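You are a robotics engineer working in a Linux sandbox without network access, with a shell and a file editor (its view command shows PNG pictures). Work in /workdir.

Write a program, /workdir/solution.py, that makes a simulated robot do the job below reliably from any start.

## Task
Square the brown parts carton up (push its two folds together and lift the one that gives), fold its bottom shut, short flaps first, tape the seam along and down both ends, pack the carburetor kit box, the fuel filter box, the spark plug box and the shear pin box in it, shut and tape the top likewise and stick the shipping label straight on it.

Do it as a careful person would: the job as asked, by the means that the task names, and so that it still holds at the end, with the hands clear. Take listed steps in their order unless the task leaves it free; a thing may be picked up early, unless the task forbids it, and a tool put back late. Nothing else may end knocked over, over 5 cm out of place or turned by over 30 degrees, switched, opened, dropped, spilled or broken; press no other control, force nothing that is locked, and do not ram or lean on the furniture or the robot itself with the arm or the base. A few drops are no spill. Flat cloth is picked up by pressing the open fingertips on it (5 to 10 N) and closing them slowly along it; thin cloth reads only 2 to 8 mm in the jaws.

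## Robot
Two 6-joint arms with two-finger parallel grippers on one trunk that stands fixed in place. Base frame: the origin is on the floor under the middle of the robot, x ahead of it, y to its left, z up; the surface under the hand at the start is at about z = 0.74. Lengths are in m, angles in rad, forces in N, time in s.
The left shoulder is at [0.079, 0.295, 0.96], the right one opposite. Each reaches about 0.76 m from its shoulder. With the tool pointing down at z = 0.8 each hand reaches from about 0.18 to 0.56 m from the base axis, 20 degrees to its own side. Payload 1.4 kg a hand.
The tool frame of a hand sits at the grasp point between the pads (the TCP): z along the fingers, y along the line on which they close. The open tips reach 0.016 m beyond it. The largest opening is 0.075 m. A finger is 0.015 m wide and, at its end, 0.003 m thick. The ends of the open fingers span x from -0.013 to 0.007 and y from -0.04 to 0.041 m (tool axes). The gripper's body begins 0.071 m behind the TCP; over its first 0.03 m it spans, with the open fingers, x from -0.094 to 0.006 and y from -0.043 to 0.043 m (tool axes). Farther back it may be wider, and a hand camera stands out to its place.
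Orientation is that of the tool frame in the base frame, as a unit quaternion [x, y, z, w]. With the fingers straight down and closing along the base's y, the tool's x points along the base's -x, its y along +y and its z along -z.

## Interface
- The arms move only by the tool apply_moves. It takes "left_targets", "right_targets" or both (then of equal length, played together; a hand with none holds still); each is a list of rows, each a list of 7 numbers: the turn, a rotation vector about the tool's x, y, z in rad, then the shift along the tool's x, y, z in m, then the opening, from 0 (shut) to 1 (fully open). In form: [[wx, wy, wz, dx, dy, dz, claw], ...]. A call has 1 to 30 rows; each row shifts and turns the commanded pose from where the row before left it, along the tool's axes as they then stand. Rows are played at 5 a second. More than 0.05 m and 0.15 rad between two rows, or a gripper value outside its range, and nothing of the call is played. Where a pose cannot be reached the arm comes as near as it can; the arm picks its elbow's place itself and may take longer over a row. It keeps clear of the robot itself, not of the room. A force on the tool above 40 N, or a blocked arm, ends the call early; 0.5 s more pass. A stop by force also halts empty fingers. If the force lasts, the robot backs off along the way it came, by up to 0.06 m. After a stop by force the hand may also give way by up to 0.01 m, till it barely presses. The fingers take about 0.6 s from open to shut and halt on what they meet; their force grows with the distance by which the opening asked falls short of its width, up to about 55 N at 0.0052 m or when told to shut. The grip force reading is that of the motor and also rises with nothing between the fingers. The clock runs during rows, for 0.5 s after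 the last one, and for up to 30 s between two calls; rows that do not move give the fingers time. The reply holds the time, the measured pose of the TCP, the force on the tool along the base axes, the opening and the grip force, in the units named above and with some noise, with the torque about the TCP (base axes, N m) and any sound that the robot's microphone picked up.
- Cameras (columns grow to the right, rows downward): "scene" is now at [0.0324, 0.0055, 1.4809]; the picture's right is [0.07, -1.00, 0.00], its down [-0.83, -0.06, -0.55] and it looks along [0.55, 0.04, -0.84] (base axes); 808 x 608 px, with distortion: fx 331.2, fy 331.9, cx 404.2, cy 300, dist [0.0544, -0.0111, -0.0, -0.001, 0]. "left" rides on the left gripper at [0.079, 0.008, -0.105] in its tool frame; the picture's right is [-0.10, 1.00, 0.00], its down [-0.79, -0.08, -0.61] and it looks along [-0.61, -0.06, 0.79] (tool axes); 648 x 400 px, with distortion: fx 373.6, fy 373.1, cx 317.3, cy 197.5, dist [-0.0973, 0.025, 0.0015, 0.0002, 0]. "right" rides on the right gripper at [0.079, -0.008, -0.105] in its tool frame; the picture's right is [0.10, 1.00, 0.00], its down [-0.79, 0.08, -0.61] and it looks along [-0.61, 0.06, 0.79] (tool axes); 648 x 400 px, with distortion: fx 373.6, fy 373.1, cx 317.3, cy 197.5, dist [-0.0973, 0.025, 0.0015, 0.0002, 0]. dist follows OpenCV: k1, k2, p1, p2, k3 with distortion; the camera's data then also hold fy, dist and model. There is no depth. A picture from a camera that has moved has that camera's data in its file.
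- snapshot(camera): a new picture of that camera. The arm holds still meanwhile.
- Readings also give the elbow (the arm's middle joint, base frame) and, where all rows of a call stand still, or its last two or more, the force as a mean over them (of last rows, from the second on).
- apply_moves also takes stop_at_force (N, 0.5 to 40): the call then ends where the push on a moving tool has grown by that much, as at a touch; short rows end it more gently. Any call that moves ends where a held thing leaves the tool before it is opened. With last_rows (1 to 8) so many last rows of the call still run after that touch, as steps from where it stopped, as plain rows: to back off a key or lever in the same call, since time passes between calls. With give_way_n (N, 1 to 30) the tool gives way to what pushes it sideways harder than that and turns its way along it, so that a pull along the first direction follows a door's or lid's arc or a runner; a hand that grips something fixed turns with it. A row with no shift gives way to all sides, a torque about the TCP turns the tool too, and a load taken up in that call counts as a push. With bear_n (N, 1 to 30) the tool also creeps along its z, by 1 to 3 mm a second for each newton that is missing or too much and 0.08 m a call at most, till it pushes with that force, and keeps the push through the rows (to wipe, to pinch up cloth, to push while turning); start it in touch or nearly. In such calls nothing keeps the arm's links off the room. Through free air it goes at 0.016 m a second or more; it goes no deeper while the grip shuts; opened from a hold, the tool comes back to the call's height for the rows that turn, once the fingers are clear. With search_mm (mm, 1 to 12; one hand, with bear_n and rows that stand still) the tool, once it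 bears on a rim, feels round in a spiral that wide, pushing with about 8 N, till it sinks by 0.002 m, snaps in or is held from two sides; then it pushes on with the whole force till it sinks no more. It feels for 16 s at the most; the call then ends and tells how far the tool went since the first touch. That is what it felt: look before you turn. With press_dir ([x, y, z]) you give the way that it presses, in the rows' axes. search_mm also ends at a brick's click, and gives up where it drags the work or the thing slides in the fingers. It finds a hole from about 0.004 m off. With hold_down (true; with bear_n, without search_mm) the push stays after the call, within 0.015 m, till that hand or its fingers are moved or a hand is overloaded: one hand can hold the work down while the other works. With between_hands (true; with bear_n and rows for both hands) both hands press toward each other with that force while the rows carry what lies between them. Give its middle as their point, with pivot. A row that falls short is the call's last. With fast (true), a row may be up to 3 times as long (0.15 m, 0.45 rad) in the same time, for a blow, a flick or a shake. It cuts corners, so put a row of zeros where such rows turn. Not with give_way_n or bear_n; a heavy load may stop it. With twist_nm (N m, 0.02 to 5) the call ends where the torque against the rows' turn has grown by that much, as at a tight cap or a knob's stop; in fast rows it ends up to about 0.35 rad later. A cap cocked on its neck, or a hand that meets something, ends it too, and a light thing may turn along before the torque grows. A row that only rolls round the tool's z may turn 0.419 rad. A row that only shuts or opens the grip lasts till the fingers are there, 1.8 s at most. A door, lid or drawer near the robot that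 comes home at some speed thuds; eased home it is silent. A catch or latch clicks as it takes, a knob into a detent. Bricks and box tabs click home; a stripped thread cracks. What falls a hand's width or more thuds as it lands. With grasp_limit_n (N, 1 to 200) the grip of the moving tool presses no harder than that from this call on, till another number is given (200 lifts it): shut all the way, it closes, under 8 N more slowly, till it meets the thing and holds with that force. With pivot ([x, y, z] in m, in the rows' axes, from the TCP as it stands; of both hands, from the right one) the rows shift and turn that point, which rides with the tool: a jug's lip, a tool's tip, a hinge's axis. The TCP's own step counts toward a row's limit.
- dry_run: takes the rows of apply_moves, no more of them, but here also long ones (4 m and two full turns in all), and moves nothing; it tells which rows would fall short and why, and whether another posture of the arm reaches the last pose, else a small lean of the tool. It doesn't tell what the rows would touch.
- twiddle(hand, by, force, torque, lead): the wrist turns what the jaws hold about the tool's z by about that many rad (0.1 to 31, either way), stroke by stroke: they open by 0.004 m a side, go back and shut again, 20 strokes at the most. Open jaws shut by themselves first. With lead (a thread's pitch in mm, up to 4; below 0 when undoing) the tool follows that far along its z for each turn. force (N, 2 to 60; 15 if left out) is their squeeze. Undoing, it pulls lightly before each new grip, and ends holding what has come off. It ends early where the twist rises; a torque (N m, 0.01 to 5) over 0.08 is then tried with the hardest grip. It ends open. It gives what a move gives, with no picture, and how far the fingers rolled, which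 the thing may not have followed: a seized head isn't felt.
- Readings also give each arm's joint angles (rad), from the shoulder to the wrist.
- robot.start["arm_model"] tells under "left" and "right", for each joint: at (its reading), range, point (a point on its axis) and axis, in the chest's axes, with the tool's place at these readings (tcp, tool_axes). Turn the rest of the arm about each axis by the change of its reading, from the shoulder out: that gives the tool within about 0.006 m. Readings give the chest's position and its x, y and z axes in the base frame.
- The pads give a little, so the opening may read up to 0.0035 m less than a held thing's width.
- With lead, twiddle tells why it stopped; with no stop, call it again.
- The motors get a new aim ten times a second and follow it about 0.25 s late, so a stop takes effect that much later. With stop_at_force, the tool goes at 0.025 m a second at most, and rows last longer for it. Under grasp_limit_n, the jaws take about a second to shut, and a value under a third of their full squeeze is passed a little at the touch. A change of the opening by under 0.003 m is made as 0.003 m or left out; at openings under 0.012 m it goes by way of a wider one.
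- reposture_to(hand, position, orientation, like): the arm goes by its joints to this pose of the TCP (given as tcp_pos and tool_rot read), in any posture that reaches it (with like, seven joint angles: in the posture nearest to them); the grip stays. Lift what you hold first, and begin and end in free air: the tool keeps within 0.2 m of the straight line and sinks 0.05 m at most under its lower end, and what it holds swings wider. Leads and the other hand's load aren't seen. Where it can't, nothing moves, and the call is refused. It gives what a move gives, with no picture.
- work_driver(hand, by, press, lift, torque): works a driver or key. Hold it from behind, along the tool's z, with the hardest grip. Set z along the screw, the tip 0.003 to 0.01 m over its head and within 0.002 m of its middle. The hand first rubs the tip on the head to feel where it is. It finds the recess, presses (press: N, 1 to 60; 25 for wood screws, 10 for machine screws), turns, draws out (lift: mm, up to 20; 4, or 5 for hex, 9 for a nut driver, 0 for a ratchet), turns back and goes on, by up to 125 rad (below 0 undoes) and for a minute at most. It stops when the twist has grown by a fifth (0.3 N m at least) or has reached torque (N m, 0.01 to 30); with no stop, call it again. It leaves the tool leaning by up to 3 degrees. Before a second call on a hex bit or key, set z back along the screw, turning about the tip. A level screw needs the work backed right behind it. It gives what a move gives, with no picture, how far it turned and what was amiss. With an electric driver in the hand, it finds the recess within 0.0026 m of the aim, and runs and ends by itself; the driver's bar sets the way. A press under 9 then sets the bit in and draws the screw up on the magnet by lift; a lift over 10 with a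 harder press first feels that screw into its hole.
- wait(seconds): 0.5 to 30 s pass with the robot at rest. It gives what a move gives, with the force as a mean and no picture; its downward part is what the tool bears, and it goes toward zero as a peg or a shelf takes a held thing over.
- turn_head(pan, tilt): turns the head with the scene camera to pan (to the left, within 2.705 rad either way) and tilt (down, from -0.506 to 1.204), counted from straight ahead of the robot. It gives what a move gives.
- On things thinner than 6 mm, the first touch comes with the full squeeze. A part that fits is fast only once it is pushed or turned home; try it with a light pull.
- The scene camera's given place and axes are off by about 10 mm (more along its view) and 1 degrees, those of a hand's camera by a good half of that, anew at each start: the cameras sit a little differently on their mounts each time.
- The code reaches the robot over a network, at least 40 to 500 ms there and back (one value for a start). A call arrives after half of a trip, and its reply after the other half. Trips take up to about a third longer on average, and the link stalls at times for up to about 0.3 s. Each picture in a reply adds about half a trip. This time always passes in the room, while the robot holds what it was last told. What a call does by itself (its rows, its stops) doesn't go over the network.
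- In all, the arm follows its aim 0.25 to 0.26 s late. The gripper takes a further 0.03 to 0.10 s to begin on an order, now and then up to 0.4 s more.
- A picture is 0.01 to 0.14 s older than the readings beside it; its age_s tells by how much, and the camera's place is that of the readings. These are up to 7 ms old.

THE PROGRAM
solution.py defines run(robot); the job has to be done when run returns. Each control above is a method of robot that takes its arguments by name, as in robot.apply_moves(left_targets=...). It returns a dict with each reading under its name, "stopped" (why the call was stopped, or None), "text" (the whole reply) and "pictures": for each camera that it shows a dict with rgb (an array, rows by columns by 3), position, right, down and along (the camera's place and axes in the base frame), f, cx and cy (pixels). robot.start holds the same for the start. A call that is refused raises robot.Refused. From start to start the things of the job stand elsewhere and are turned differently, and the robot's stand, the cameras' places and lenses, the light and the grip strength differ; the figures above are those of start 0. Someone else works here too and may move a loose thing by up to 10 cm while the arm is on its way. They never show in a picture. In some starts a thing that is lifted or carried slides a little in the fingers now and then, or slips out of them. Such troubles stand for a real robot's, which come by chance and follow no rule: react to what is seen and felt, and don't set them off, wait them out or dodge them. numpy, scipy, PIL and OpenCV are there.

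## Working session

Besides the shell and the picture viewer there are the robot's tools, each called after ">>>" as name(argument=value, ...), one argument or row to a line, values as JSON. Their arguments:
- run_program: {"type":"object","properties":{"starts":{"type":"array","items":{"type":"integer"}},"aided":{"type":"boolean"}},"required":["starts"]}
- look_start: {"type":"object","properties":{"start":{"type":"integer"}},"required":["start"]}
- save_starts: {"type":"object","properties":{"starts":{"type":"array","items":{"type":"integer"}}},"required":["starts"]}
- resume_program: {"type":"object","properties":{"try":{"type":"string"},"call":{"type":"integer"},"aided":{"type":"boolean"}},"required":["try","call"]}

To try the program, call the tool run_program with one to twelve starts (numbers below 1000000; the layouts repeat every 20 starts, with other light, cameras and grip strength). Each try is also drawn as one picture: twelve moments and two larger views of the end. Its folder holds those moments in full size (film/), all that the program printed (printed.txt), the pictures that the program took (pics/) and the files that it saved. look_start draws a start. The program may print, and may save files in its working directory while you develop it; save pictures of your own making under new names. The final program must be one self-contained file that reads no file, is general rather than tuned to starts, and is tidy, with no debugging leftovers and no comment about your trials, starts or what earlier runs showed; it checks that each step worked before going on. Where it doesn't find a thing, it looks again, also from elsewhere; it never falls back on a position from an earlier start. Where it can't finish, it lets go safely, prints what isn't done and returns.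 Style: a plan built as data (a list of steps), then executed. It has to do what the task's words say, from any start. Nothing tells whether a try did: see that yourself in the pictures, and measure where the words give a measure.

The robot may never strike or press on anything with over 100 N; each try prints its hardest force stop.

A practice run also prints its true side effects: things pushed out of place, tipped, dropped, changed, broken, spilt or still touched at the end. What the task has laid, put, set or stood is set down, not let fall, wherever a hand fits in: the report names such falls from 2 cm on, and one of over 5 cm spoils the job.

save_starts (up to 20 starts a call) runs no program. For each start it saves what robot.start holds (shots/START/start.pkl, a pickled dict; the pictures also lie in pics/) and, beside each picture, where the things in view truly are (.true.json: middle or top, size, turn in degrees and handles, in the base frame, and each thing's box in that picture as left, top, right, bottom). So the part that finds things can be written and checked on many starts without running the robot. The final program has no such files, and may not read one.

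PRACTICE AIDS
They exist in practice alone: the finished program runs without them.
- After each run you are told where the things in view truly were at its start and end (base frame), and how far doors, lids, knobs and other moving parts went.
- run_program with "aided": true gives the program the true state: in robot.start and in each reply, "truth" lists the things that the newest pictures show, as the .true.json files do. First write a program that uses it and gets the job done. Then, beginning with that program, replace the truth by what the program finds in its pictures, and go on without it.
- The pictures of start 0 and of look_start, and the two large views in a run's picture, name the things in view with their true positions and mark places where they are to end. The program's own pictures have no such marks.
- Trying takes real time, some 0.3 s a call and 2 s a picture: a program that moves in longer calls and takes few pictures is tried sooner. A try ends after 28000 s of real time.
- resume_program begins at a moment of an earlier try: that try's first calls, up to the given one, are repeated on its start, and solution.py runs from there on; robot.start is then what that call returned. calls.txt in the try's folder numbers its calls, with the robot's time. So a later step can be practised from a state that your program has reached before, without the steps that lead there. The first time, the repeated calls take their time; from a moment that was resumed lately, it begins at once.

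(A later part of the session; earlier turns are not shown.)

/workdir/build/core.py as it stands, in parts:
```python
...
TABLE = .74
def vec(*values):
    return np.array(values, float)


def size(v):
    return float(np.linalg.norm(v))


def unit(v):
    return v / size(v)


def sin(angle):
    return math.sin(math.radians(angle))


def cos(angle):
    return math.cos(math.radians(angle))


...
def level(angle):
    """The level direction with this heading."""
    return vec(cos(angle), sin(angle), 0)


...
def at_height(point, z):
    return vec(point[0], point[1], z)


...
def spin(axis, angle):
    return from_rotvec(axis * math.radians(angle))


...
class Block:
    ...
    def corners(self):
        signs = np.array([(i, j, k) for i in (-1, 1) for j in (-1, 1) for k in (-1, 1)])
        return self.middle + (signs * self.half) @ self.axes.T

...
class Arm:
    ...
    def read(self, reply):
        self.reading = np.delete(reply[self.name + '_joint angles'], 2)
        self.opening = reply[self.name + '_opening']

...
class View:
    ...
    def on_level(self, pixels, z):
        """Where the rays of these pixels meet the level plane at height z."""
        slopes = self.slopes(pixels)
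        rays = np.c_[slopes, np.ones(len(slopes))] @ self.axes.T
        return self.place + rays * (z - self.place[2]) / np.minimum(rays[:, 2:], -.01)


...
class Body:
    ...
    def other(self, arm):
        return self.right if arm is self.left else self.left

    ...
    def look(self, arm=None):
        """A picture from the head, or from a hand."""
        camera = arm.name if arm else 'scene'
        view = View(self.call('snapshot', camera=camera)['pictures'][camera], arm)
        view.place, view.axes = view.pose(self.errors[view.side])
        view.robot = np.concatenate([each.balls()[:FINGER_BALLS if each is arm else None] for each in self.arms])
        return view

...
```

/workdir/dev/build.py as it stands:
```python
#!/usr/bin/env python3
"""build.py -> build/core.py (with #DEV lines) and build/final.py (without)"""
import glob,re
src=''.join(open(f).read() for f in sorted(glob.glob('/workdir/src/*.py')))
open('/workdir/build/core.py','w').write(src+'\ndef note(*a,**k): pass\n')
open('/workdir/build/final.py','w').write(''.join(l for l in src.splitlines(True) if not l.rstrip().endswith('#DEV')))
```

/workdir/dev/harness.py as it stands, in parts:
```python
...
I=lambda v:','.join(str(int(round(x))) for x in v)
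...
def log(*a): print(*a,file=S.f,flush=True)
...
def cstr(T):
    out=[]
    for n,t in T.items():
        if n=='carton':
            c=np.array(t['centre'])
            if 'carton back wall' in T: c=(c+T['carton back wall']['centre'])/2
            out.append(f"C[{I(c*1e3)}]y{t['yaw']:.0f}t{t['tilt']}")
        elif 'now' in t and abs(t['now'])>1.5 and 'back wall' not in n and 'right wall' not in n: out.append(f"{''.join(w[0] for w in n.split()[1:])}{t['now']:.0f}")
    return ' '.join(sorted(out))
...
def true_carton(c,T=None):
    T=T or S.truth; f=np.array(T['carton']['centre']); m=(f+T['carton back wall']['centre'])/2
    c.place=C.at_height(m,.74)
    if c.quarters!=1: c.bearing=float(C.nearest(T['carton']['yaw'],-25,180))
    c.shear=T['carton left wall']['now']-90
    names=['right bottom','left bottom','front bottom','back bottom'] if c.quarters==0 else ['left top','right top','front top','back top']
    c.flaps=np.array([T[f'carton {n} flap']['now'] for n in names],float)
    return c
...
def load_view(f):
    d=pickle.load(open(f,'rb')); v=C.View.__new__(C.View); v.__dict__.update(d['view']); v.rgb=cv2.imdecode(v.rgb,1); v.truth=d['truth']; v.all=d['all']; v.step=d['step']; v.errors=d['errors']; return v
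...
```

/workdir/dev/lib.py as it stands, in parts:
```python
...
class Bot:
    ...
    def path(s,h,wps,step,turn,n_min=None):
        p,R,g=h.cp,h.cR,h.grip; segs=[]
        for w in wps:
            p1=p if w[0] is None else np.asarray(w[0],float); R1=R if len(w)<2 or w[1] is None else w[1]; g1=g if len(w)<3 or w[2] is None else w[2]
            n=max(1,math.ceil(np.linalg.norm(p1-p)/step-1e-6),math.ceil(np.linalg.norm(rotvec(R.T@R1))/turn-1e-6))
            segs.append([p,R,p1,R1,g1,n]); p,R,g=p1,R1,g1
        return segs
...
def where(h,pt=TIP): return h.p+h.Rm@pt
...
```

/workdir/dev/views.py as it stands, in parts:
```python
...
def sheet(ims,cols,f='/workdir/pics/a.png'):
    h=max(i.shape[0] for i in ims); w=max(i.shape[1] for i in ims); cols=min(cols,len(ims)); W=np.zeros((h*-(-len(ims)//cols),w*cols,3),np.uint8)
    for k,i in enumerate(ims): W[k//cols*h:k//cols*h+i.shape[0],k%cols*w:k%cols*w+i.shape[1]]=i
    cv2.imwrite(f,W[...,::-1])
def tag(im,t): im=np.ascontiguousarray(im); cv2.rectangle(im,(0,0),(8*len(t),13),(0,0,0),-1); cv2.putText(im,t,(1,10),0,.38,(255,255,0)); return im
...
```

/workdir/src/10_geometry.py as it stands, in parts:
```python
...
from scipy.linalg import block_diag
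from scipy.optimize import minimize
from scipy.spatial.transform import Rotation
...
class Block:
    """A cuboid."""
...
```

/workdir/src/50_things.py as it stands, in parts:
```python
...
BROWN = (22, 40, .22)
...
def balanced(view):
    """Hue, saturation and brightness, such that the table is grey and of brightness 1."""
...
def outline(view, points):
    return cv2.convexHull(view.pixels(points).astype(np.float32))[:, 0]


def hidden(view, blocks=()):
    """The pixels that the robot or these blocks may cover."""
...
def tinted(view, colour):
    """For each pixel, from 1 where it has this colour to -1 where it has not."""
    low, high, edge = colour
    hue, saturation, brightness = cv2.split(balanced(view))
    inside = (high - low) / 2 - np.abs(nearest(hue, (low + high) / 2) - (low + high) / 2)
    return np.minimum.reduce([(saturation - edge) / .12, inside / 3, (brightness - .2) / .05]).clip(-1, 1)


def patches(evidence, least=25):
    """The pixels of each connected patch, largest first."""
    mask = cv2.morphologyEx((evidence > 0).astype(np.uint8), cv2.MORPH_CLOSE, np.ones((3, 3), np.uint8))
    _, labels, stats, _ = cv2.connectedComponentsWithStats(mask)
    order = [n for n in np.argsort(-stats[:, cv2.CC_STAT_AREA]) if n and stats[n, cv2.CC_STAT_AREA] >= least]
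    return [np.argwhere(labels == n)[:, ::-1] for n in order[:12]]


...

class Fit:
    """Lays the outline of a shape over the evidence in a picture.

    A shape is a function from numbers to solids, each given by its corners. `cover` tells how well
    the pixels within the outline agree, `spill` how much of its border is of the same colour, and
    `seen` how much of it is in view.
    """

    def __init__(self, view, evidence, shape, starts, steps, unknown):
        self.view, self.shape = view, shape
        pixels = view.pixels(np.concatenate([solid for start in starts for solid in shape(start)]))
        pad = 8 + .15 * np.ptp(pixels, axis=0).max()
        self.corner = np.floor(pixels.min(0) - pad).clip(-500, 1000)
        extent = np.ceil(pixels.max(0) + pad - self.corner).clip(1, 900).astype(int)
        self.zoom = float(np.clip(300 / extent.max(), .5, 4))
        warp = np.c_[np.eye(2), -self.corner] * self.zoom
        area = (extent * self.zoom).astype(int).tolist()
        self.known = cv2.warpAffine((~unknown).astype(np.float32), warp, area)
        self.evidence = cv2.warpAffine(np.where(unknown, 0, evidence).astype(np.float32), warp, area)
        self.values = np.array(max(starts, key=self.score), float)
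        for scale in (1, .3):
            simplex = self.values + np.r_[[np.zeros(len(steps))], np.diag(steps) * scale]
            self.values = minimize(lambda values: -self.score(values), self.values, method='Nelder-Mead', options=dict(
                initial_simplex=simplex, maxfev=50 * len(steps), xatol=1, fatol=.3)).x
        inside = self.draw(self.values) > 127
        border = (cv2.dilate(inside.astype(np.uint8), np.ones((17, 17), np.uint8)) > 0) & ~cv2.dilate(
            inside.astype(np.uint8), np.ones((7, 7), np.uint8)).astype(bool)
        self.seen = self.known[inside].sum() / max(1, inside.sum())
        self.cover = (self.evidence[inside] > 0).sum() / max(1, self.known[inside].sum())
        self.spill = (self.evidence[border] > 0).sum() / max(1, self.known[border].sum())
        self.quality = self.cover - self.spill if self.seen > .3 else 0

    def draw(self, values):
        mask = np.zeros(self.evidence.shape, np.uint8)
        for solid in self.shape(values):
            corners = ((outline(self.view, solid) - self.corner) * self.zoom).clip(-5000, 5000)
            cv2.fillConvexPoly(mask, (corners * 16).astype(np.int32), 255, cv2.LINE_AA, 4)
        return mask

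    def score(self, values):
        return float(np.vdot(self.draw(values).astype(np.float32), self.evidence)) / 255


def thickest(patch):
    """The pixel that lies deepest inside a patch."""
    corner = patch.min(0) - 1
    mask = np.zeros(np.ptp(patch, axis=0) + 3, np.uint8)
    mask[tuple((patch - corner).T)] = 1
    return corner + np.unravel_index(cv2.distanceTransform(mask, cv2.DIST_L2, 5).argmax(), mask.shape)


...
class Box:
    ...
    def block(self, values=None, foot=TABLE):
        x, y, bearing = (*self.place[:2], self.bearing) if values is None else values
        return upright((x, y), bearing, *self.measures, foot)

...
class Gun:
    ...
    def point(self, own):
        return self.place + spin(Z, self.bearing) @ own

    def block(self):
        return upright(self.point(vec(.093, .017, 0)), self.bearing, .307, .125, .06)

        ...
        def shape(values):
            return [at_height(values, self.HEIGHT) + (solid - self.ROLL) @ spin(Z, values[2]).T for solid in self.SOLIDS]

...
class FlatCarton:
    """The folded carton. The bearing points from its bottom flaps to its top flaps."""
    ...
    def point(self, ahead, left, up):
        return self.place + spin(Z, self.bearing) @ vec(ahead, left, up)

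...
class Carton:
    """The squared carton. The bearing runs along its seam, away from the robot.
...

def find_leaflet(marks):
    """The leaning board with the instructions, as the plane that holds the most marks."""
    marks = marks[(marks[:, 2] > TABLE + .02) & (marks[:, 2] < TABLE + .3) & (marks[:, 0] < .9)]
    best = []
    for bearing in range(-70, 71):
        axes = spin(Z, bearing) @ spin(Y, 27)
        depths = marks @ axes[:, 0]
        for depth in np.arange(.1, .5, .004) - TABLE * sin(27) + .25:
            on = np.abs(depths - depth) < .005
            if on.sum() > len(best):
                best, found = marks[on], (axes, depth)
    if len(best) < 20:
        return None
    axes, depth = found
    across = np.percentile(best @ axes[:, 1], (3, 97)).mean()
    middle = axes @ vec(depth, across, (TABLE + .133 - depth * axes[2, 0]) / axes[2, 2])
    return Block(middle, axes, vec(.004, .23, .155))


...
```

```bash
cd /workdir; grep -n -B1 -A22 "def near\|near wall" runs/054*/solution*.py 2>/dev/null | head -5; ls runs/054*/ | head -20; grep -h "roller\|heard" runs/053_*/log.txt runs/054_*/log.txt | sed -e 's/  */ /g' | cut -c1-110 | grep -o "roller.*gam [0-9]*\|heard.*" | tail -50 | tr '\n' ';' | cut -c1-2600; echo; dev/lg 067 9 9 150 | sed -n 4,22p | grep -o "heard[^>]*\|>roller.*" | tr '\n' ' '
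```

```text
calls.txt
film.png
log.txt
printed.txt
snap_005_right_.pkl
snap_007_scene_.pkl
snap_011_scene_.pkl
snap_013_scene_.pkl
snap_015_scene_.pkl
snap_017_scene_.pkl
snap_019_scene_.pkl
snap_022_scene_.pkl
snap_025_scene_.pkl
solution.py
state.pkl
roller [-107. 3. 29.] true [-92. 1. 14.] gam 11;roller [-107. 1. 37.] true [-95. -2. 20.] gam 12;roller [-108. 5. 56.] true [-95. 3. 39.] gam 11;roller [-108. 2. 74.] true [-96. 0. 57.] gam 11;roller [-108. 2. 104.] true [-94. -2. 87.] gam 12;heard: snap | C[421,22,869]y144t90 bbf90 fbf90 ftf2.1 lbf90 rbf90 rw87;roller [ 130. -189. 79.] true [ 132. -184. 66.] gam 24;roller [-91. -11. 66.] true [-73. -5. 56.] gam 48;heard: rip | C[463,-8,869]y146t90 bbf90 fbf90 lbf90 rbf90 rw87;roller [-96. -4. 20.] true [-79. 6. 13.] gam 46;roller [-104. -8. 19.] true [-83. -1. 13.] gam 47;roller [-108. -11. 19.] true [-87. -3. 13.] gam 48;heard: rip | C[463,-8,869]y146t90 bbf90 fbf90 lbf90 rbf90 rw87;roller [-112. -10. 18.] true [-90. -1. 13.] gam 49;roller [-121. -9. 18.] true [-100. -0. 13.] gam 49;roller [-131. -8. 18.] true [-110. 1. 12.] gam 48;roller [-153. -10. -4.] true [-132. -2. -13.] gam 46;roller [-135. -15. 5.] true [-123. 13. -2.] gam 50;heard: rip | C[455,-29,869]y159t90 bbf90 fbf90 lbf90 rbf90 rw87;roller [-122. -26. -15.] true [-124. 35. -23.] gam 51;heard: rip | C[455,-31,869]y160t90 bbf90 fbf90 lbf90 rbf90 rw87;roller [-117. -49. -29.] true [-126. 14. -37.] gam 52;roller [-111. -64. -43.] true [-125. 8. -49.] gam 53;heard: snap | C[454,-35,869]y162t90 bbf90 fbf90 lbf90 rbf90 rw87;roller [-107. -71. -42.] true [-125. -2. -52.] gam 45;roller [-110. -64. -42.] true [-129. 3. -55.] gam 36;roller [-112. -57. -37.] true [-130. 8. -51.] gam 28;roller [-163. -64. -48.] true [-178. 15. -62.] gam 30;roller [-176. -67. 63.] true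 [-196. 12. 47.] gam 20;

>roller [149,4,-46] [176,8,-40] -2m >roller [126,-3,-59] [152,0,-54] -0m >roller [114,-3,-61] [141,1,-56] 2m >roller [101,1,-61] [128,6,-56] 1m >roller [94,0,-59] [121,1,-53] 1m >roller [95,0,-56] [122,4,-50] 1m heard: rip  >roller [129,2,-50] [121,2,-46] -1m >roller [121,-1,-47] [121,0,-43] 0m >roller [122,-1,-42] [119,0,-38] 1m heard: rip  >roller [121,-2,-37] [121,0,-35] 2m >roller [121,-2,-27] [122,0,-23] 4m >roller [120,-1,-24] [121,-1,-20] 4m heard: rip  >roller [121,1,-16] [121,4,-13] 4m >roller [120,1,-12] [121,2,-8] 3m >roller [119,0,-8] [121,2,-3] 3m 
```

```bash
cd /workdir; dev/views.py 4 1.2 280,140,600,400 runs/067_start8/v{249,266,285,304,323}_scene.pkl runs/064_start8/v{11,12,13}[0-9]_scene.pkl 2>&1 | tail -1; ls runs/064_start8/v1*
```

```text
runs/064_start8/v101_scene.pkl
runs/064_start8/v104_scene.pkl
runs/064_start8/v107_scene.pkl
runs/064_start8/v112_scene.pkl
runs/064_start8/v114_scene.pkl
runs/064_start8/v118_scene.pkl
runs/064_start8/v125_scene.pkl
runs/064_start8/v132_scene.pkl
runs/064_start8/v136_scene.pkl
runs/064_start8/v138_scene.pkl
runs/064_start8/v142_scene.pkl
runs/064_start8/v153_scene.pkl
runs/064_start8/v157_scene.pkl
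runs/064_start8/v159_scene.pkl
```

View /workdir/pics/a.png

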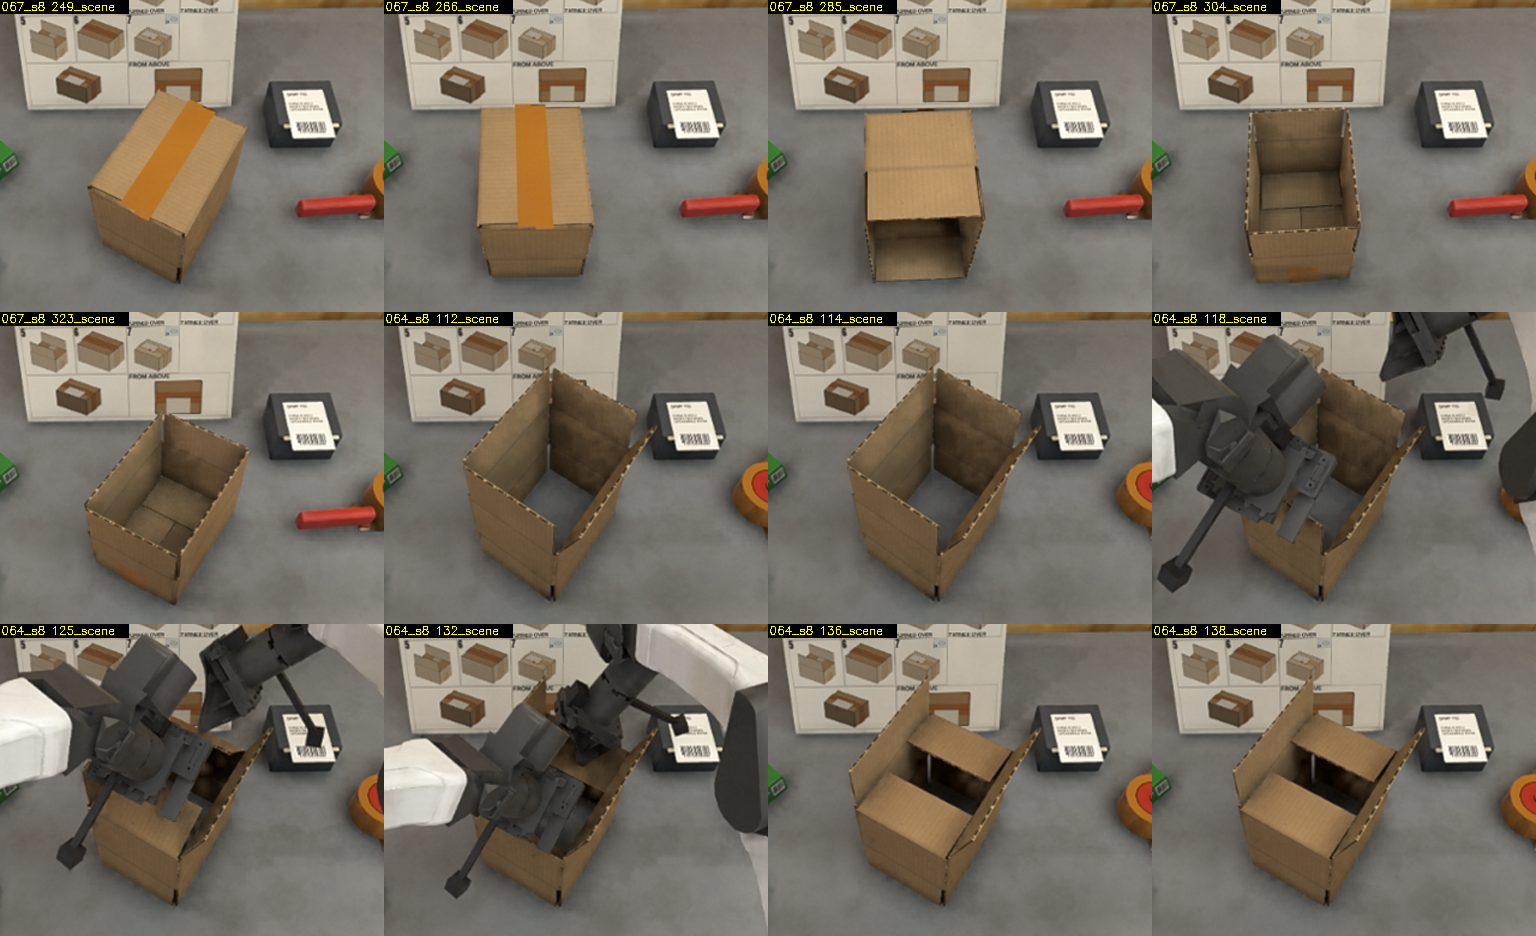

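```bash
cd /workdir; python3 - <<'EOF'
p='/workdir/src/50_things.py'; s=open(p).read()
a=s.index("class Fit:"); b=s.index("def thickest")
s=s[:a]+'''class Fit:
    """Lays the outline of a shape over the evidence in a picture.

    A shape is a function from numbers to solids, each given by its corners. `cover` tells how well
    the pixels within the outline agree, `spill` how much of its border is of the same colour, and
    `seen` how much of it is in view.
    """

    def __init__(self, view, evidence, shape, starts, steps, unknown):
        self.view, self.shape = view, shape
        pixels = view.pixels(np.concatenate([solid for start in starts for solid in shape(start)]))
        pad = 8 + .15 * np.ptp(pixels, axis=0).max()
        self.corner = np.floor(pixels.min(0) - pad).clip(-500, 1000)
        self.extent = np.ceil(pixels.max(0) + pad - self.corner).clip(1, 900).astype(int)
        self.zoom = float(np.clip(300 / self.extent.max(), .5, 4))
        self.known, self.evidence = self.cut(~unknown), self.cut(np.where(unknown, 0, evidence))
        self.values = self.refine(np.array(max(starts, key=self.score), float), steps)
        inside = self.draw(self.values) > 127
        border = (cv2.dilate(inside.astype(np.uint8), np.ones((17, 17), np.uint8)) > 0) & ~cv2.dilate(
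            inside.astype(np.uint8), np.ones((7, 7), np.uint8)).astype(bool)
        self.seen = self.known[inside].sum() / max(1, inside.sum())
        self.cover = (self.evidence[inside] > 0).sum() / max(1, self.known[inside].sum())
        self.spill = (self.evidence[border] > 0).sum() / max(1, self.known[border].sum())
        self.quality = self.cover - self.spill if self.seen > .3 else 0

    def cut(self, picture):
        return cv2.warpAffine(picture.astype(np.float32), np.c_[np.eye(2), -self.corner] * self.zoom,
                              (self.extent * self.zoom).astype(int).tolist())

    def polygon(self, solid):
        return (((outline(self.view, solid) - self.corner) * self.zoom).clip(-5000, 5000) * 16).astype(np.int32)

    def draw(self, values):
        mask = np.zeros(self.evidence.shape, np.uint8)
        for solid in self.shape(values):
            cv2.fillConvexPoly(mask, self.polygon(solid), 255, cv2.LINE_AA, 4)
        return mask

    def score(self, values):
        return float(np.vdot(self.draw(values).astype(np.float32), self.evidence)) / 255

    def refine(self, values, steps):
        for scale in (1, .3):
            simplex = values + np.r_[[np.zeros(len(steps))], np.diag(steps) * scale]
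            values = minimize(lambda tried: -self.score(tried), values, method='Nelder-Mead', options=dict(
                initial_simplex=simplex, maxfev=50 * len(steps), xatol=1, fatol=.3)).x
        return values


class CartonFit(Fit):
    """A fit of faces that are each of even brightness. The first face is the floor, of any look."""

    def score(self, values):
        faces = np.zeros(self.evidence.shape, np.uint8)
        for n, face in enumerate(self.shape(values), 1):
            cv2.fillConvexPoly(faces, self.polygon(face), n, cv2.LINE_8, 4)
        if not hasattr(self, 'shade'):
            self.shade = self.cut(np.log(balanced(self.view)[..., 2] + .3))
        counted = (faces > 1) & (self.known > .9)
        labels, shade = faces[counted], self.shade[counted]
        means = np.bincount(labels, shade) / np.bincount(labels).clip(1)
        uneven = np.minimum(np.abs(shade - means[labels]) * 4, 1)
        return float(self.evidence[counted].sum() - uneven.sum() + .3 * (faces == 1).sum())

    def refine(self, values, steps):
        for _ in range(2):
            for k in range(4, len(values)):
                values = max((np.r_[values[:k], angle, values[k + 1:]] for angle in range(-40, 100, 8)), key=self.score)
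            values = super().refine(values, steps)
        return values


'''+s[b:]
a=s.index("def find_leaflet")
s=s[:a].rstrip()+'''

    def faces(self, eye):
        """The floor, the walls and the flaps, in the order in which they cover each other."""
        rim = np.array([X * along * (self.LENGTH / 2 + self.BOARD) + level(90 + self.shear) * across
                        * (self.WIDTH / 2 + self.BOARD) for along, across in ((-1, -1), (-1, 1), (1, 1), (1, -1))])
        rim, drop = rim + Z * self.HEIGHT / 2, Z * (.182 if self.quarters == 0 else .11)
        walls, flaps = [], []
        for k, angle in zip((0, 2, 1, 3), self.flaps):
            a, b = rim[k], rim[(k + 1) % 4]
            walls.append([a - drop, b - drop, b, a])
            rise = Z * self.BOARD * (sin(angle) - (k % 2 == 0))
            reach = (Z * cos(angle) + unit(np.cross(b - a, Z)) * sin(angle)) * (self.FLAP + self.BOARD * sin(angle))
            flaps.append([a + rise, b + rise, b + rise + reach, a + rise + reach])
        axes = spin(Z, self.bearing) @ spin(Y, -90 * (self.quarters == 1))
        floor, walls, flaps = (self.middle + np.array(part) @ axes.T for part in ([rim - drop], walls, flaps))
        return [*floor, *(face for part in (walls, flaps)
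                          for face in sorted(part, key=lambda face: -size(face[2:].mean(0) - eye)))]

    def find(self, view, blocks=(), clutter=False):
        def posed(values):
            return replace(self, place=at_height(values, TABLE), bearing=values[2], shear=values[3],
                           flaps=values[4:] if len(values) > 4 else self.flaps)

        evidence, unknown = tinted(view, BROWN), hidden(view, blocks) | clutter
        evidence = np.maximum(evidence, ((.3 - balanced(view)[..., 2]) / .05).clip(-1, 0))
        places = [self.place] + [view.on_level(patch.mean(0), self.point(0, 0, -.04)[2])[0]
                                 for patch in patches(np.where(unknown, 0, evidence), 3000)[:1]]
        count = 4 if self.quarters == 1 else 8
        starts = [np.r_[place[:2], self.bearing + turn, 0, self.flaps][:count] for place in places for turn in (-15, 0, 15)]
        fit = CartonFit(view, evidence, lambda values: posed(values).faces(view.place), starts,
                        (.008, .008, 5, 5, 10, 10, 10, 10)[:count], unknown)
        vars(self).update(vars(posed(fit.values)))
        return fit


'''+s[a:]
open(p,'w').write(s)
EOF
python3 dev/build.py; cat > dev/evalcarton.py <<'EOF'
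"""evalcarton.py [-p] views... : carton vision against truth (parked arms only)"""
import sys,glob,time,os,pickle; import harness as H, numpy as np, cv2
from views import sheet,tag
C=H.C; ims=[]; refs={}
for f in [a for a in sys.argv[1:] if a[0]!='-']:
    v=H.load_view(f); T=v.all
    if v.side or 'carton back wall' not in T or 'carton' not in v.truth or np.abs(v.robot[:14,1]).min()<.3 or np.abs(v.robot[-42:-28,1]).min()<.3: continue
    z=(T['carton']['centre'][2]+T['carton back wall']['centre'][2])/2
    if z<.78: continue
    q=0 if z>.86 else 1 if z>.83 else 2
    t=H.true_carton(C.Carton(None,0,None,q),T)
    c=C.Carton(t.place+C.vec(.02,-.02,0),t.bearing+8,np.zeros(4) if t.flaps.max()<40 or q==1 else np.array([88.,88,0,0]) if t.flaps[2]<20 else np.array([88.,88,60,60]),q)
    t0=time.time(); fit=c.find(v)
    print(f.split('/')[-2][:3],f[-13:-10],q,'d',H.I((c.place-t.place)[:2]*1e3),'b %.0f sh %.0f/%.0f'%(c.bearing-t.bearing,c.shear,t.shear),H.I(c.flaps),'/',H.I(t.flaps),'q%.2f c%.2f %.1fs'%(fit.quality,fit.cover,time.time()-t0))
    im=cv2.resize(v.rgb,None,fx=2,fy=2)
    for face in c.faces(v.place): cv2.polylines(im,[((v.pixels(face)*2+.5)*16).astype(np.int32)],True,(0,255,255),1,cv2.LINE_AA,4)
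    ims.append(tag(im[290:790,620:1060],f[-13:-10]))
if '-p' in sys.argv: sheet(ims[:8],4)
EOF
dev/py dev/evalcarton.py -p runs/064_start8/v{112,136,159}_scene.pkl runs/067_start8/v{249,266,285,304,323}_scene.pkl
```

```text
064 112 0 d 2,6 b 2 sh -7/-4 -7,14,7,-12 / 0,0,0,-21 q0.82 c0.87 0.5s
064 136 0 d 18,0 b 2 sh -2/-2 -42,52,8,-11 / 87,85,0,-21 q0.75 c0.86 0.5s
064 159 0 d -6,10 b 1 sh -12/-3 21,97,6,41 / 89,87,1,46 q0.85 c0.90 0.5s
067 249 0 d -5,7 b 2 sh -8/-2 -29,44,104,96 / 90,90,90,90 q0.88 c0.93 0.4s
067 266 0 d -2,6 b 1 sh -0/-2 84,109,8,11 / 90,90,90,90 q0.82 c0.92 0.5s
067 285 1 d 25,2 b -4 sh 22/-2 0,0,0,0 / -1,1,1,0 q0.61 c0.88 0.2s
067 304 2 d 5,8 b 1 sh 1/-2 68,18,10,41 / 1,1,1,0 q0.91 c0.98 0.5s
067 323 2 d 7,7 b 2 sh 5/-2 74,20,11,91 / 1,1,1,1 q0.93 c0.99 0.5s
```

View /workdir/pics/a.png

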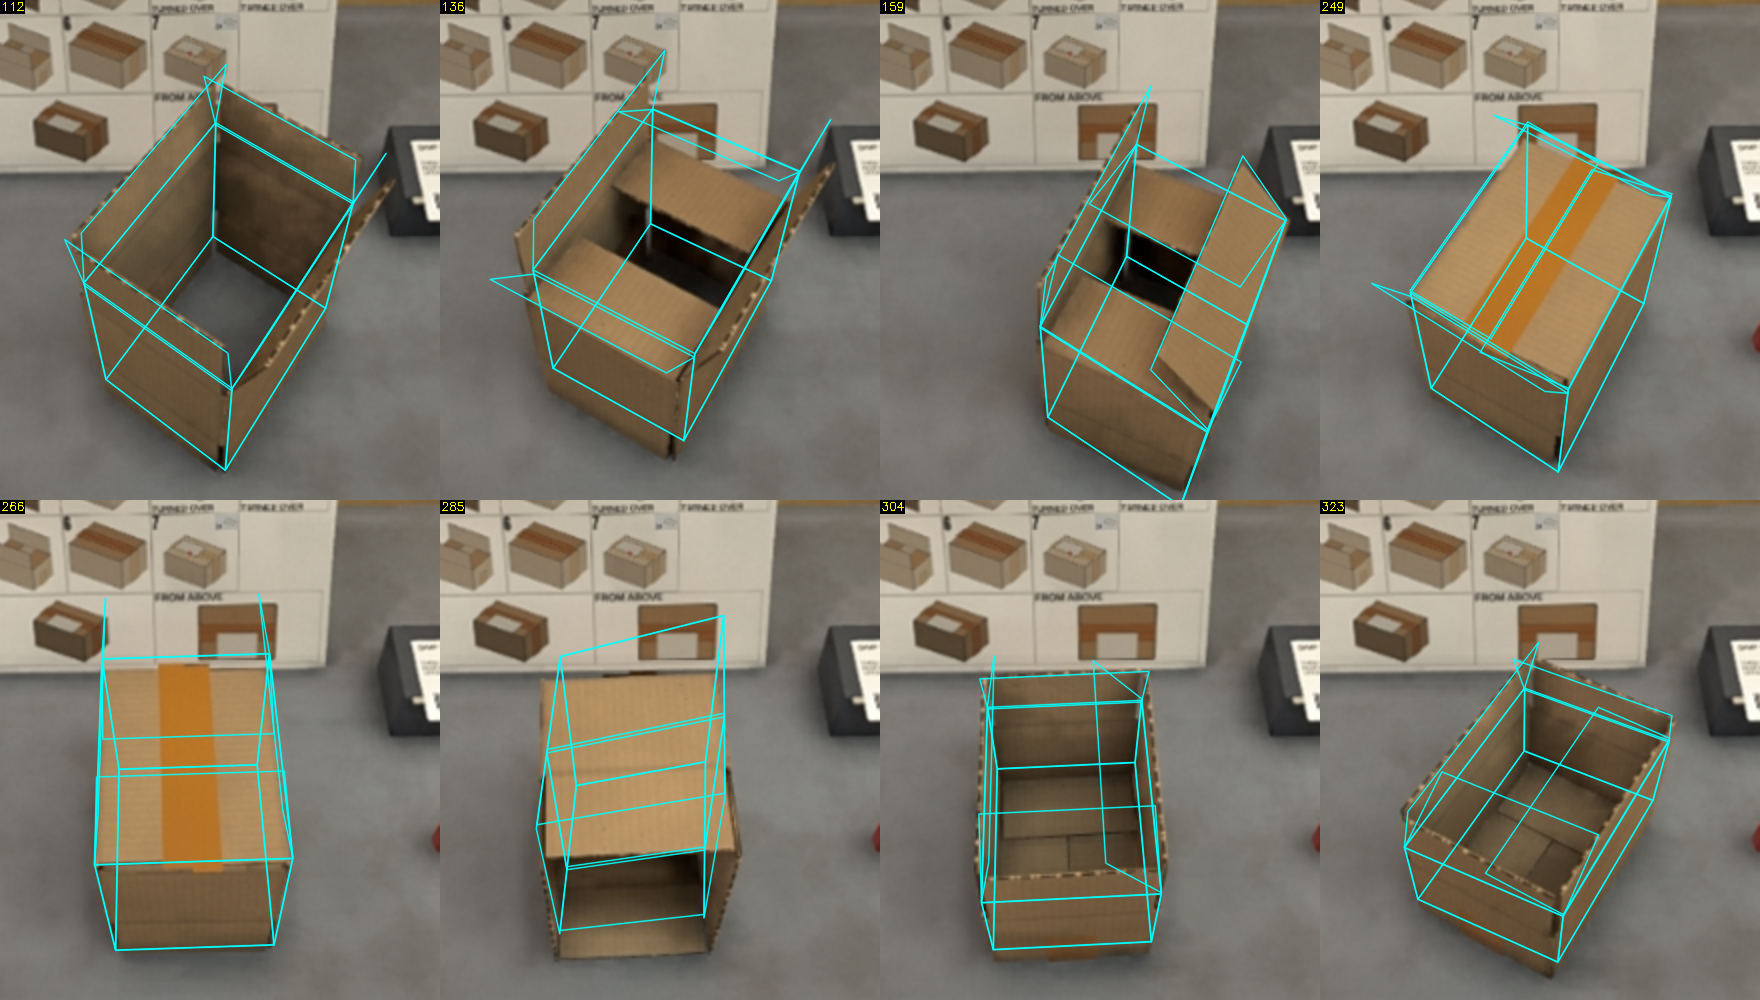

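```bash
cd /workdir; dev/py <<'EOF'
import harness as H, numpy as np, cv2
from views import sheet
C=H.C; ims=[]
fs=['064_start8/v112','064_start8/v136','067_start8/v285','067_start8/v323']
for k in range(3):
  for f in fs:
    v=H.load_view(f'runs/{f}_scene.pkl'); h=C.balanced(v)
    e=[(C.tinted(v,C.BROWN)+1)*127,h[...,1]*400,h[...,2]*140][k]
    ims.append(np.dstack([e[145:395,310:530].clip(0,255).astype(np.uint8)]*3))
sheet([cv2.resize(i,None,fx=1.2,fy=1.2) for i in ims],6)
v=H.load_view('runs/064_start8/v136_scene.pkl'); h=C.balanced(v)
for n,(x,y) in dict(paper=(360,215),paper2=(440,165),table=(330,300),flap=(390,300),wall=(395,345),dark=(425,270),draw=(345,210)).items(): print(n,h[y-1:y+2,x-1:x+2].mean((0,1)))
EOF
```

```text
paper [28.463  0.488  0.763]
paper2 [41.799  0.077  1.64 ]
table [93.103  0.007  0.93 ]
flap [33.346  0.416  1.374]
wall [32.017  0.4    0.863]
dark [19.537  0.775  0.066]
draw [36.032  0.162  1.092]
```

View /workdir/pics/a.png

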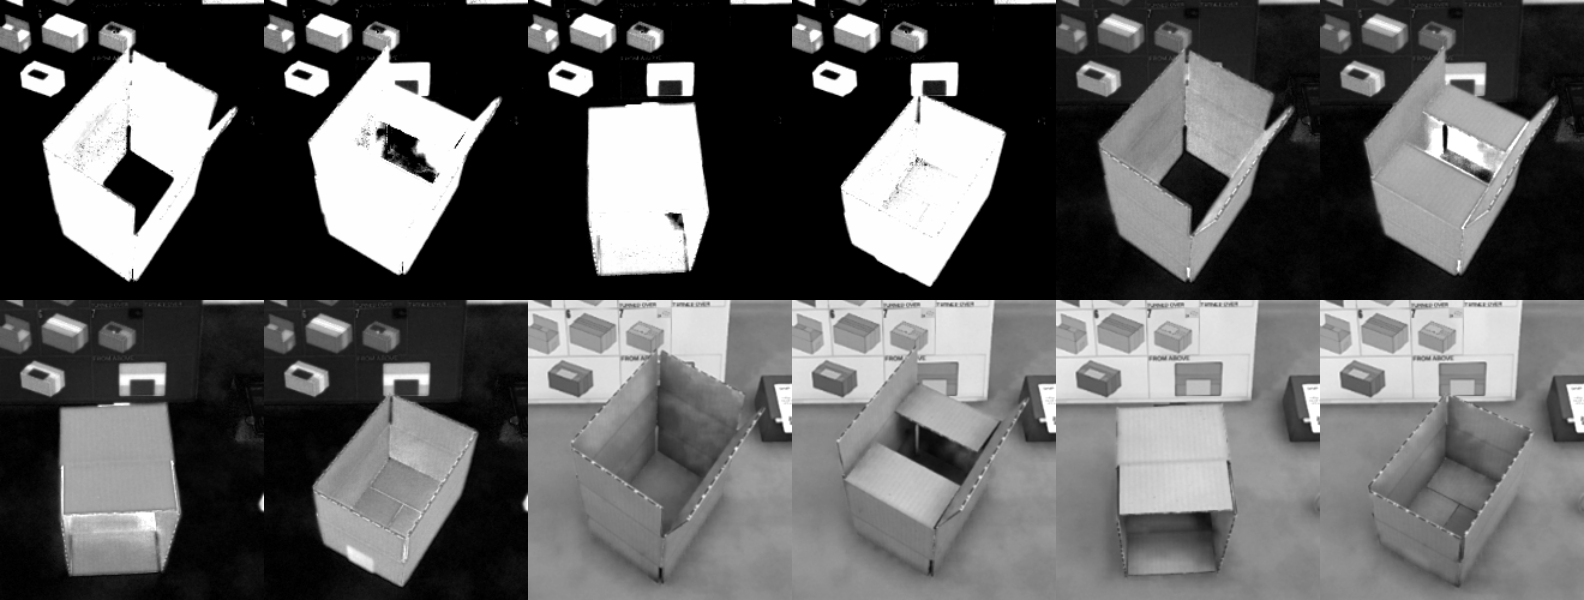

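```bash
cd /workdir; dev/py <<'EOF'
import harness as H, numpy as np, cv2
from views import sheet
C=H.C; ims=[]
for f,q in (('067_start8/v285',1),('067_start8/v323',2),('064_start8/v136',0)):
    v=H.load_view(f'runs/{f}_scene.pkl'); t=H.true_carton(C.Carton(None,0,None,q),v.all); c=C.replace(t); fit=c.find(v)
    tv=np.r_[t.place[:2]+(-.005,.006),t.bearing,0,t.flaps][:len(fit.values)]
    print(fit.score(tv),fit.score(fit.values),tv,fit.values)
    ims.append(np.dstack([(fit.evidence+1)*127,fit.draw(tv)//2,fit.draw(fit.values)]).astype(np.uint8))
sheet(ims,3)
EOF
```

```text
2384.1865988589666 3069.0147140880663 [ 0.429 -0.003  0.     0.   ] [ 0.423 -0.006 -3.884 22.772]
2725.2430501643016 3265.010421609674 [  0.409  -0.033 -33.      0.      1.2     0.8     1.4     1.   ] [  0.414  -0.03  -31.457   0.137  73.818  13.981   9.7    90.37 ]
2536.4511543441395 3396.372449749134 [  0.428  -0.033 -31.      0.     87.4    85.     -0.3   -20.7  ] [  0.43   -0.031 -30.161  -5.781  24.597  92.818   5.819 -22.664]
```

View /workdir/pics/a.png

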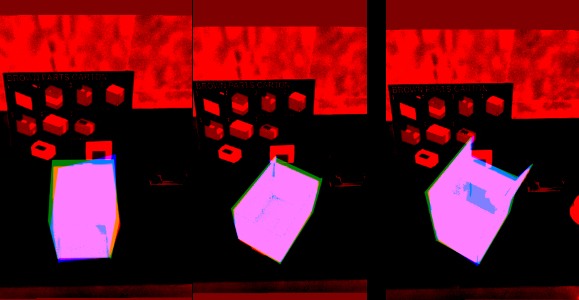

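```bash
cd /workdir; dev/py <<'EOF'
import harness as H, numpy as np, cv2
from views import sheet
C=H.C; ims=[]
for f,q in (('067_start8/v285',1),('067_start8/v304',2),('067_start8/v266',0)):
    v=H.load_view(f'runs/{f}_scene.pkl'); t=H.true_carton(C.Carton(None,0,None,q),v.all)
    im=cv2.resize(v.rgb,None,fx=3,fy=3)
    for pose,col in (((v.place,v.axes),(0,255,255)),(v.told,(255,0,255))):
        v.place,v.axes=pose
        for face in t.faces(v.place): cv2.polylines(im,[((v.pixels(face)*3+1)*16).astype(np.int32)],True,col,1,cv2.LINE_AA,4)
    ims.append(im[600:1200,1000:1440])
print(v.told,v.errors[0],v.focus,v.middle); print(np.array(t.faces(v.place))[[0,1,8]]); print({k:x for k,x in v.all.items() if k in('carton','carton back wall','carton left wall')})
sheet(ims,3)
EOF
```

```text
(array([ 0.032, -0.   ,  1.48 ]), array([[-0.002, -0.841,  0.54 ],
       [-1.   ,  0.001, -0.001],
       [ 0.   , -0.54 , -0.841]])) [ 0.006  0.016  0.    -0.021 -0.008  0.008] [390.2 391.1] [404.2 300. ]
[[[ 0.31  -0.089  0.74 ]
  [ 0.312  0.069  0.74 ]
  [ 0.529  0.073  0.74 ]
  [ 0.527 -0.085  0.74 ]]

 [[ 0.529  0.073  0.74 ]
  [ 0.527 -0.085  0.74 ]
  [ 0.527 -0.085  0.922]
  [ 0.529  0.073  0.922]]

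 [[ 0.31  -0.089  0.922]
  [ 0.312  0.069  0.922]
  [ 0.391  0.068  0.922]
  [ 0.388 -0.09   0.922]]]
{'carton': {'name': 'brown parts carton', 'centre': [0.42, 0.069, 0.869], 'size': [0.21, 0.106, 0.004], 'yaw': -179.0, 'tilt': 90, 'foot_top_z': [0.816, 0.922]}, 'carton back wall': {'name': 'brown parts carton back wall', 'centre': [0.419, -0.085, 0.869], 'moves': 'turns', 'axis': [0.0, 0.0, 1.0], 'pivot': [0.314, -0.085, 0.869], 'now': 91.8, 'shut_open': [90.0, 0.0]}, 'carton left wall': {'name': 'brown parts carton left wall', 'centre': [0.522, -0.094, 0.869], 'moves': 'turns', 'axis': [0.0, 0.0, 1.0], 'pivot': [0.482, -0.158, 0.869], 'now': 88.2, 'shut_open': [90.0, 0.0]}}
```

View /workdir/pics/a.png

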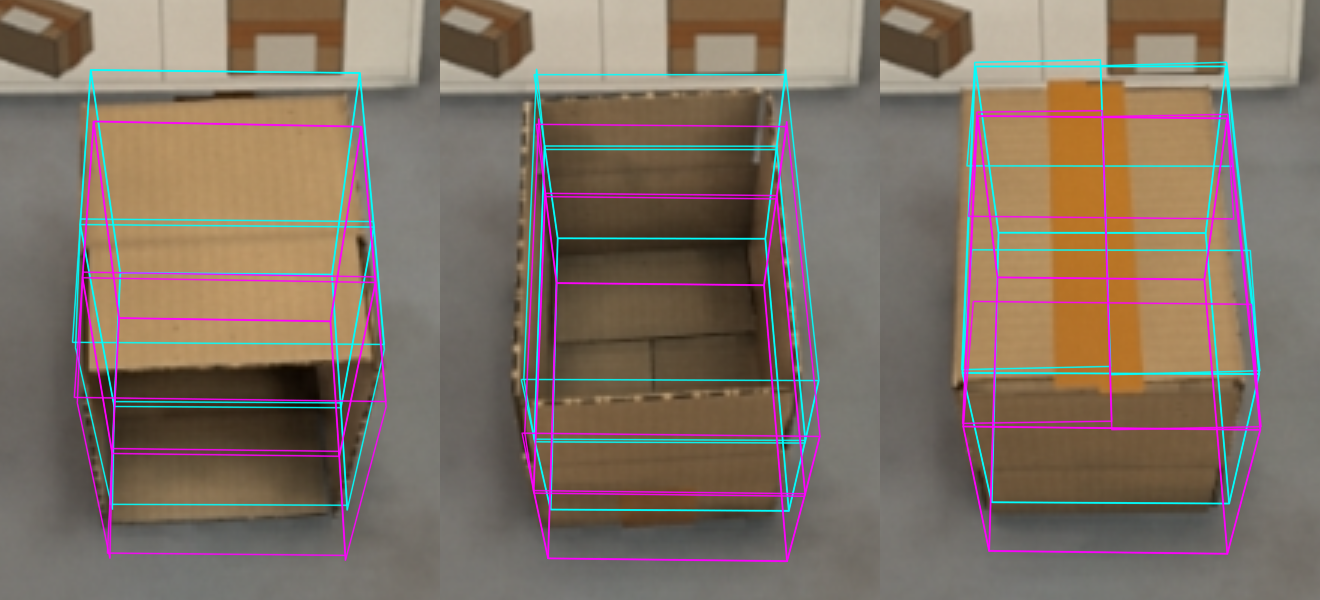

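```bash
cd /workdir; python3 - <<'EOF'
p='/workdir/src/50_things.py'; s=open(p).read()
a=s.index("class CartonFit"); b=s.index("def thickest")
s=s[:a]+'''class CartonFit(Fit):
    """A fit of faces that are each of even brightness; later faces cover earlier ones."""

    def score(self, values):
        faces = np.zeros(self.evidence.shape, np.uint8)
        for n, face in enumerate(self.shape(values), 1):
            cv2.fillConvexPoly(faces, self.polygon(face), n, cv2.LINE_8, 4)
        if not hasattr(self, 'shade'):
            self.shade = self.cut(np.log(balanced(self.view)[..., 2] + .3))
        counted = (faces > 0) & (self.known > .9)
        labels, shade = faces[counted], self.shade[counted]
        means = np.bincount(labels, shade) / np.bincount(labels).clip(1)
        return float(self.evidence[counted].sum() - np.minimum(np.abs(shade - means[labels]) * W1, W2).sum())

    def refine(self, values, steps):
        values = np.r_[super().refine(values, steps)[:4], values[4:]]
        for k in range(4, len(values)):
            values = max((np.r_[values[:k], angle, values[k + 1:]] for angle in range(-40, 100, 8)), key=self.score)
        return super().refine(values, steps)

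W1,W2=1.5,.6

'''+s[b:]
a=s.index("        evidence, unknown = tinted(view, BROWN), hidden"); b=s.index("        count = 4 if")
s=s[:a]+'''        evidence, unknown = tinted(view, BROWN), hidden(view, blocks) | clutter
        solid = cv2.morphologyEx((evidence > 0).astype(np.uint8), cv2.MORPH_CLOSE, np.ones((5, 5), np.uint8))
        evidence[binary_erosion(binary_fill_holes(solid), iterations=2)] = 1
        places = [view.on_level(patch.mean(0), self.point(0, 0, -.04)[2])[0]
                  for patch in patches(np.where(unknown, 0, evidence), 3000)]
        places = [self.place] + [place for place in places if size((place - self.place)[:2]) < .16]
'''+s[b:]
open(p,'w').write(s)
p='/workdir/src/10_geometry.py'; s=open(p).read()
s=s.replace("from scipy.optimize","from scipy.ndimage import binary_erosion, binary_fill_holes\nfrom scipy.optimize")
open(p,'w').write(s)
p='/workdir/dev/evalcarton.py'; s=open(p).read()
s=s.replace("fit=c.find(v)","ref=H.load_view(sorted(glob.glob('/workdir/runs/063_start8/v*scene.pkl'))[-1]) if 'start8' in f and f<'runs/068' else H.load_view(sorted(glob.glob(os.path.dirname(f)+'/v*scene.pkl'))[4]); fl=C.FlatCarton(); fl.find(ref); cl=cv2.dilate(((C.tinted(ref,C.BROWN)>0)&~C.hidden(ref,[C.Block(fl.block().middle,fl.block().axes,fl.block().half+.01)])).astype(np.uint8),np.ones((3,3)))>0; t0=time.time(); fit=c.find(v,clutter=cl)")
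open(p,'w').write(s)
EOF
python3 dev/build.py; dev/py dev/evalcarton.py -p runs/064_start8/v{112,136,159}_scene.pkl runs/067_start8/v{249,266,285,304,323}_scene.pkl runs/065_start8/v*_scene.pkl
```

```text
064 112 0 d -5,8 b 1 sh -7/-4 1,9,4,-22 / 0,0,0,-21 q0.99 c0.99 0.6s
064 136 0 d -4,8 b 0 sh -4/-2 98,95,5,-23 / 87,85,0,-21 q0.97 c0.97 0.6s
064 159 0 d -9,11 b 1 sh -9/-3 28,93,6,41 / 89,87,1,46 q0.93 c0.96 0.6s
067 249 0 d -8,7 b 2 sh -9/-2 -23,42,60,-9 / 90,90,90,90 q0.96 c0.96 0.5s
067 266 0 d -4,9 b 1 sh -0/-2 97,96,10,48 / 90,90,90,90 q0.94 c0.95 0.5s
067 285 1 d -12,5 b 3 sh -10/-2 0,0,0,0 / -1,1,1,0 q0.91 c0.93 0.3s
067 304 2 d -6,11 b 1 sh 1/-2 0,9,92,1 / 1,1,1,0 q0.98 c0.98 0.6s
067 323 2 d -6,9 b 1 sh -0/-2 7,9,7,0 / 1,1,1,1 q0.97 c0.99 0.7s
065 138 0 d -5,9 b 1 sh -5/-2 97,91,4,-25 / 87,85,0,-24 q0.97 c0.97 0.6s
065 163 0 d -3,8 b 1 sh -4/-2 100,97,6,49 / 89,86,2,53 q0.92 c0.95 0.6s
065 165 0 d -4,9 b 1 sh -5/-2 100,99,6,47 / 89,86,2,53 q0.92 c0.95 0.6s
065 177 0 d -3,9 b 1 sh -5/-2 100,100,6,48 / 89,86,2,53 q0.93 c0.95 0.6s
065 178 0 d -3,9 b 1 sh -5/-2 100,97,6,48 / 89,86,2,53 q0.93 c0.96 0.6s
065 238 0 d -9,7 b 1 sh -4/-3 103,104,5,90 / 89,85,-1,52 q0.94 c0.96 0.6s
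065 240 0 d -9,6 b 1 sh -5/-3 109,98,4,88 / 89,85,-1,52 q0.94 c0.96 0.6s
```

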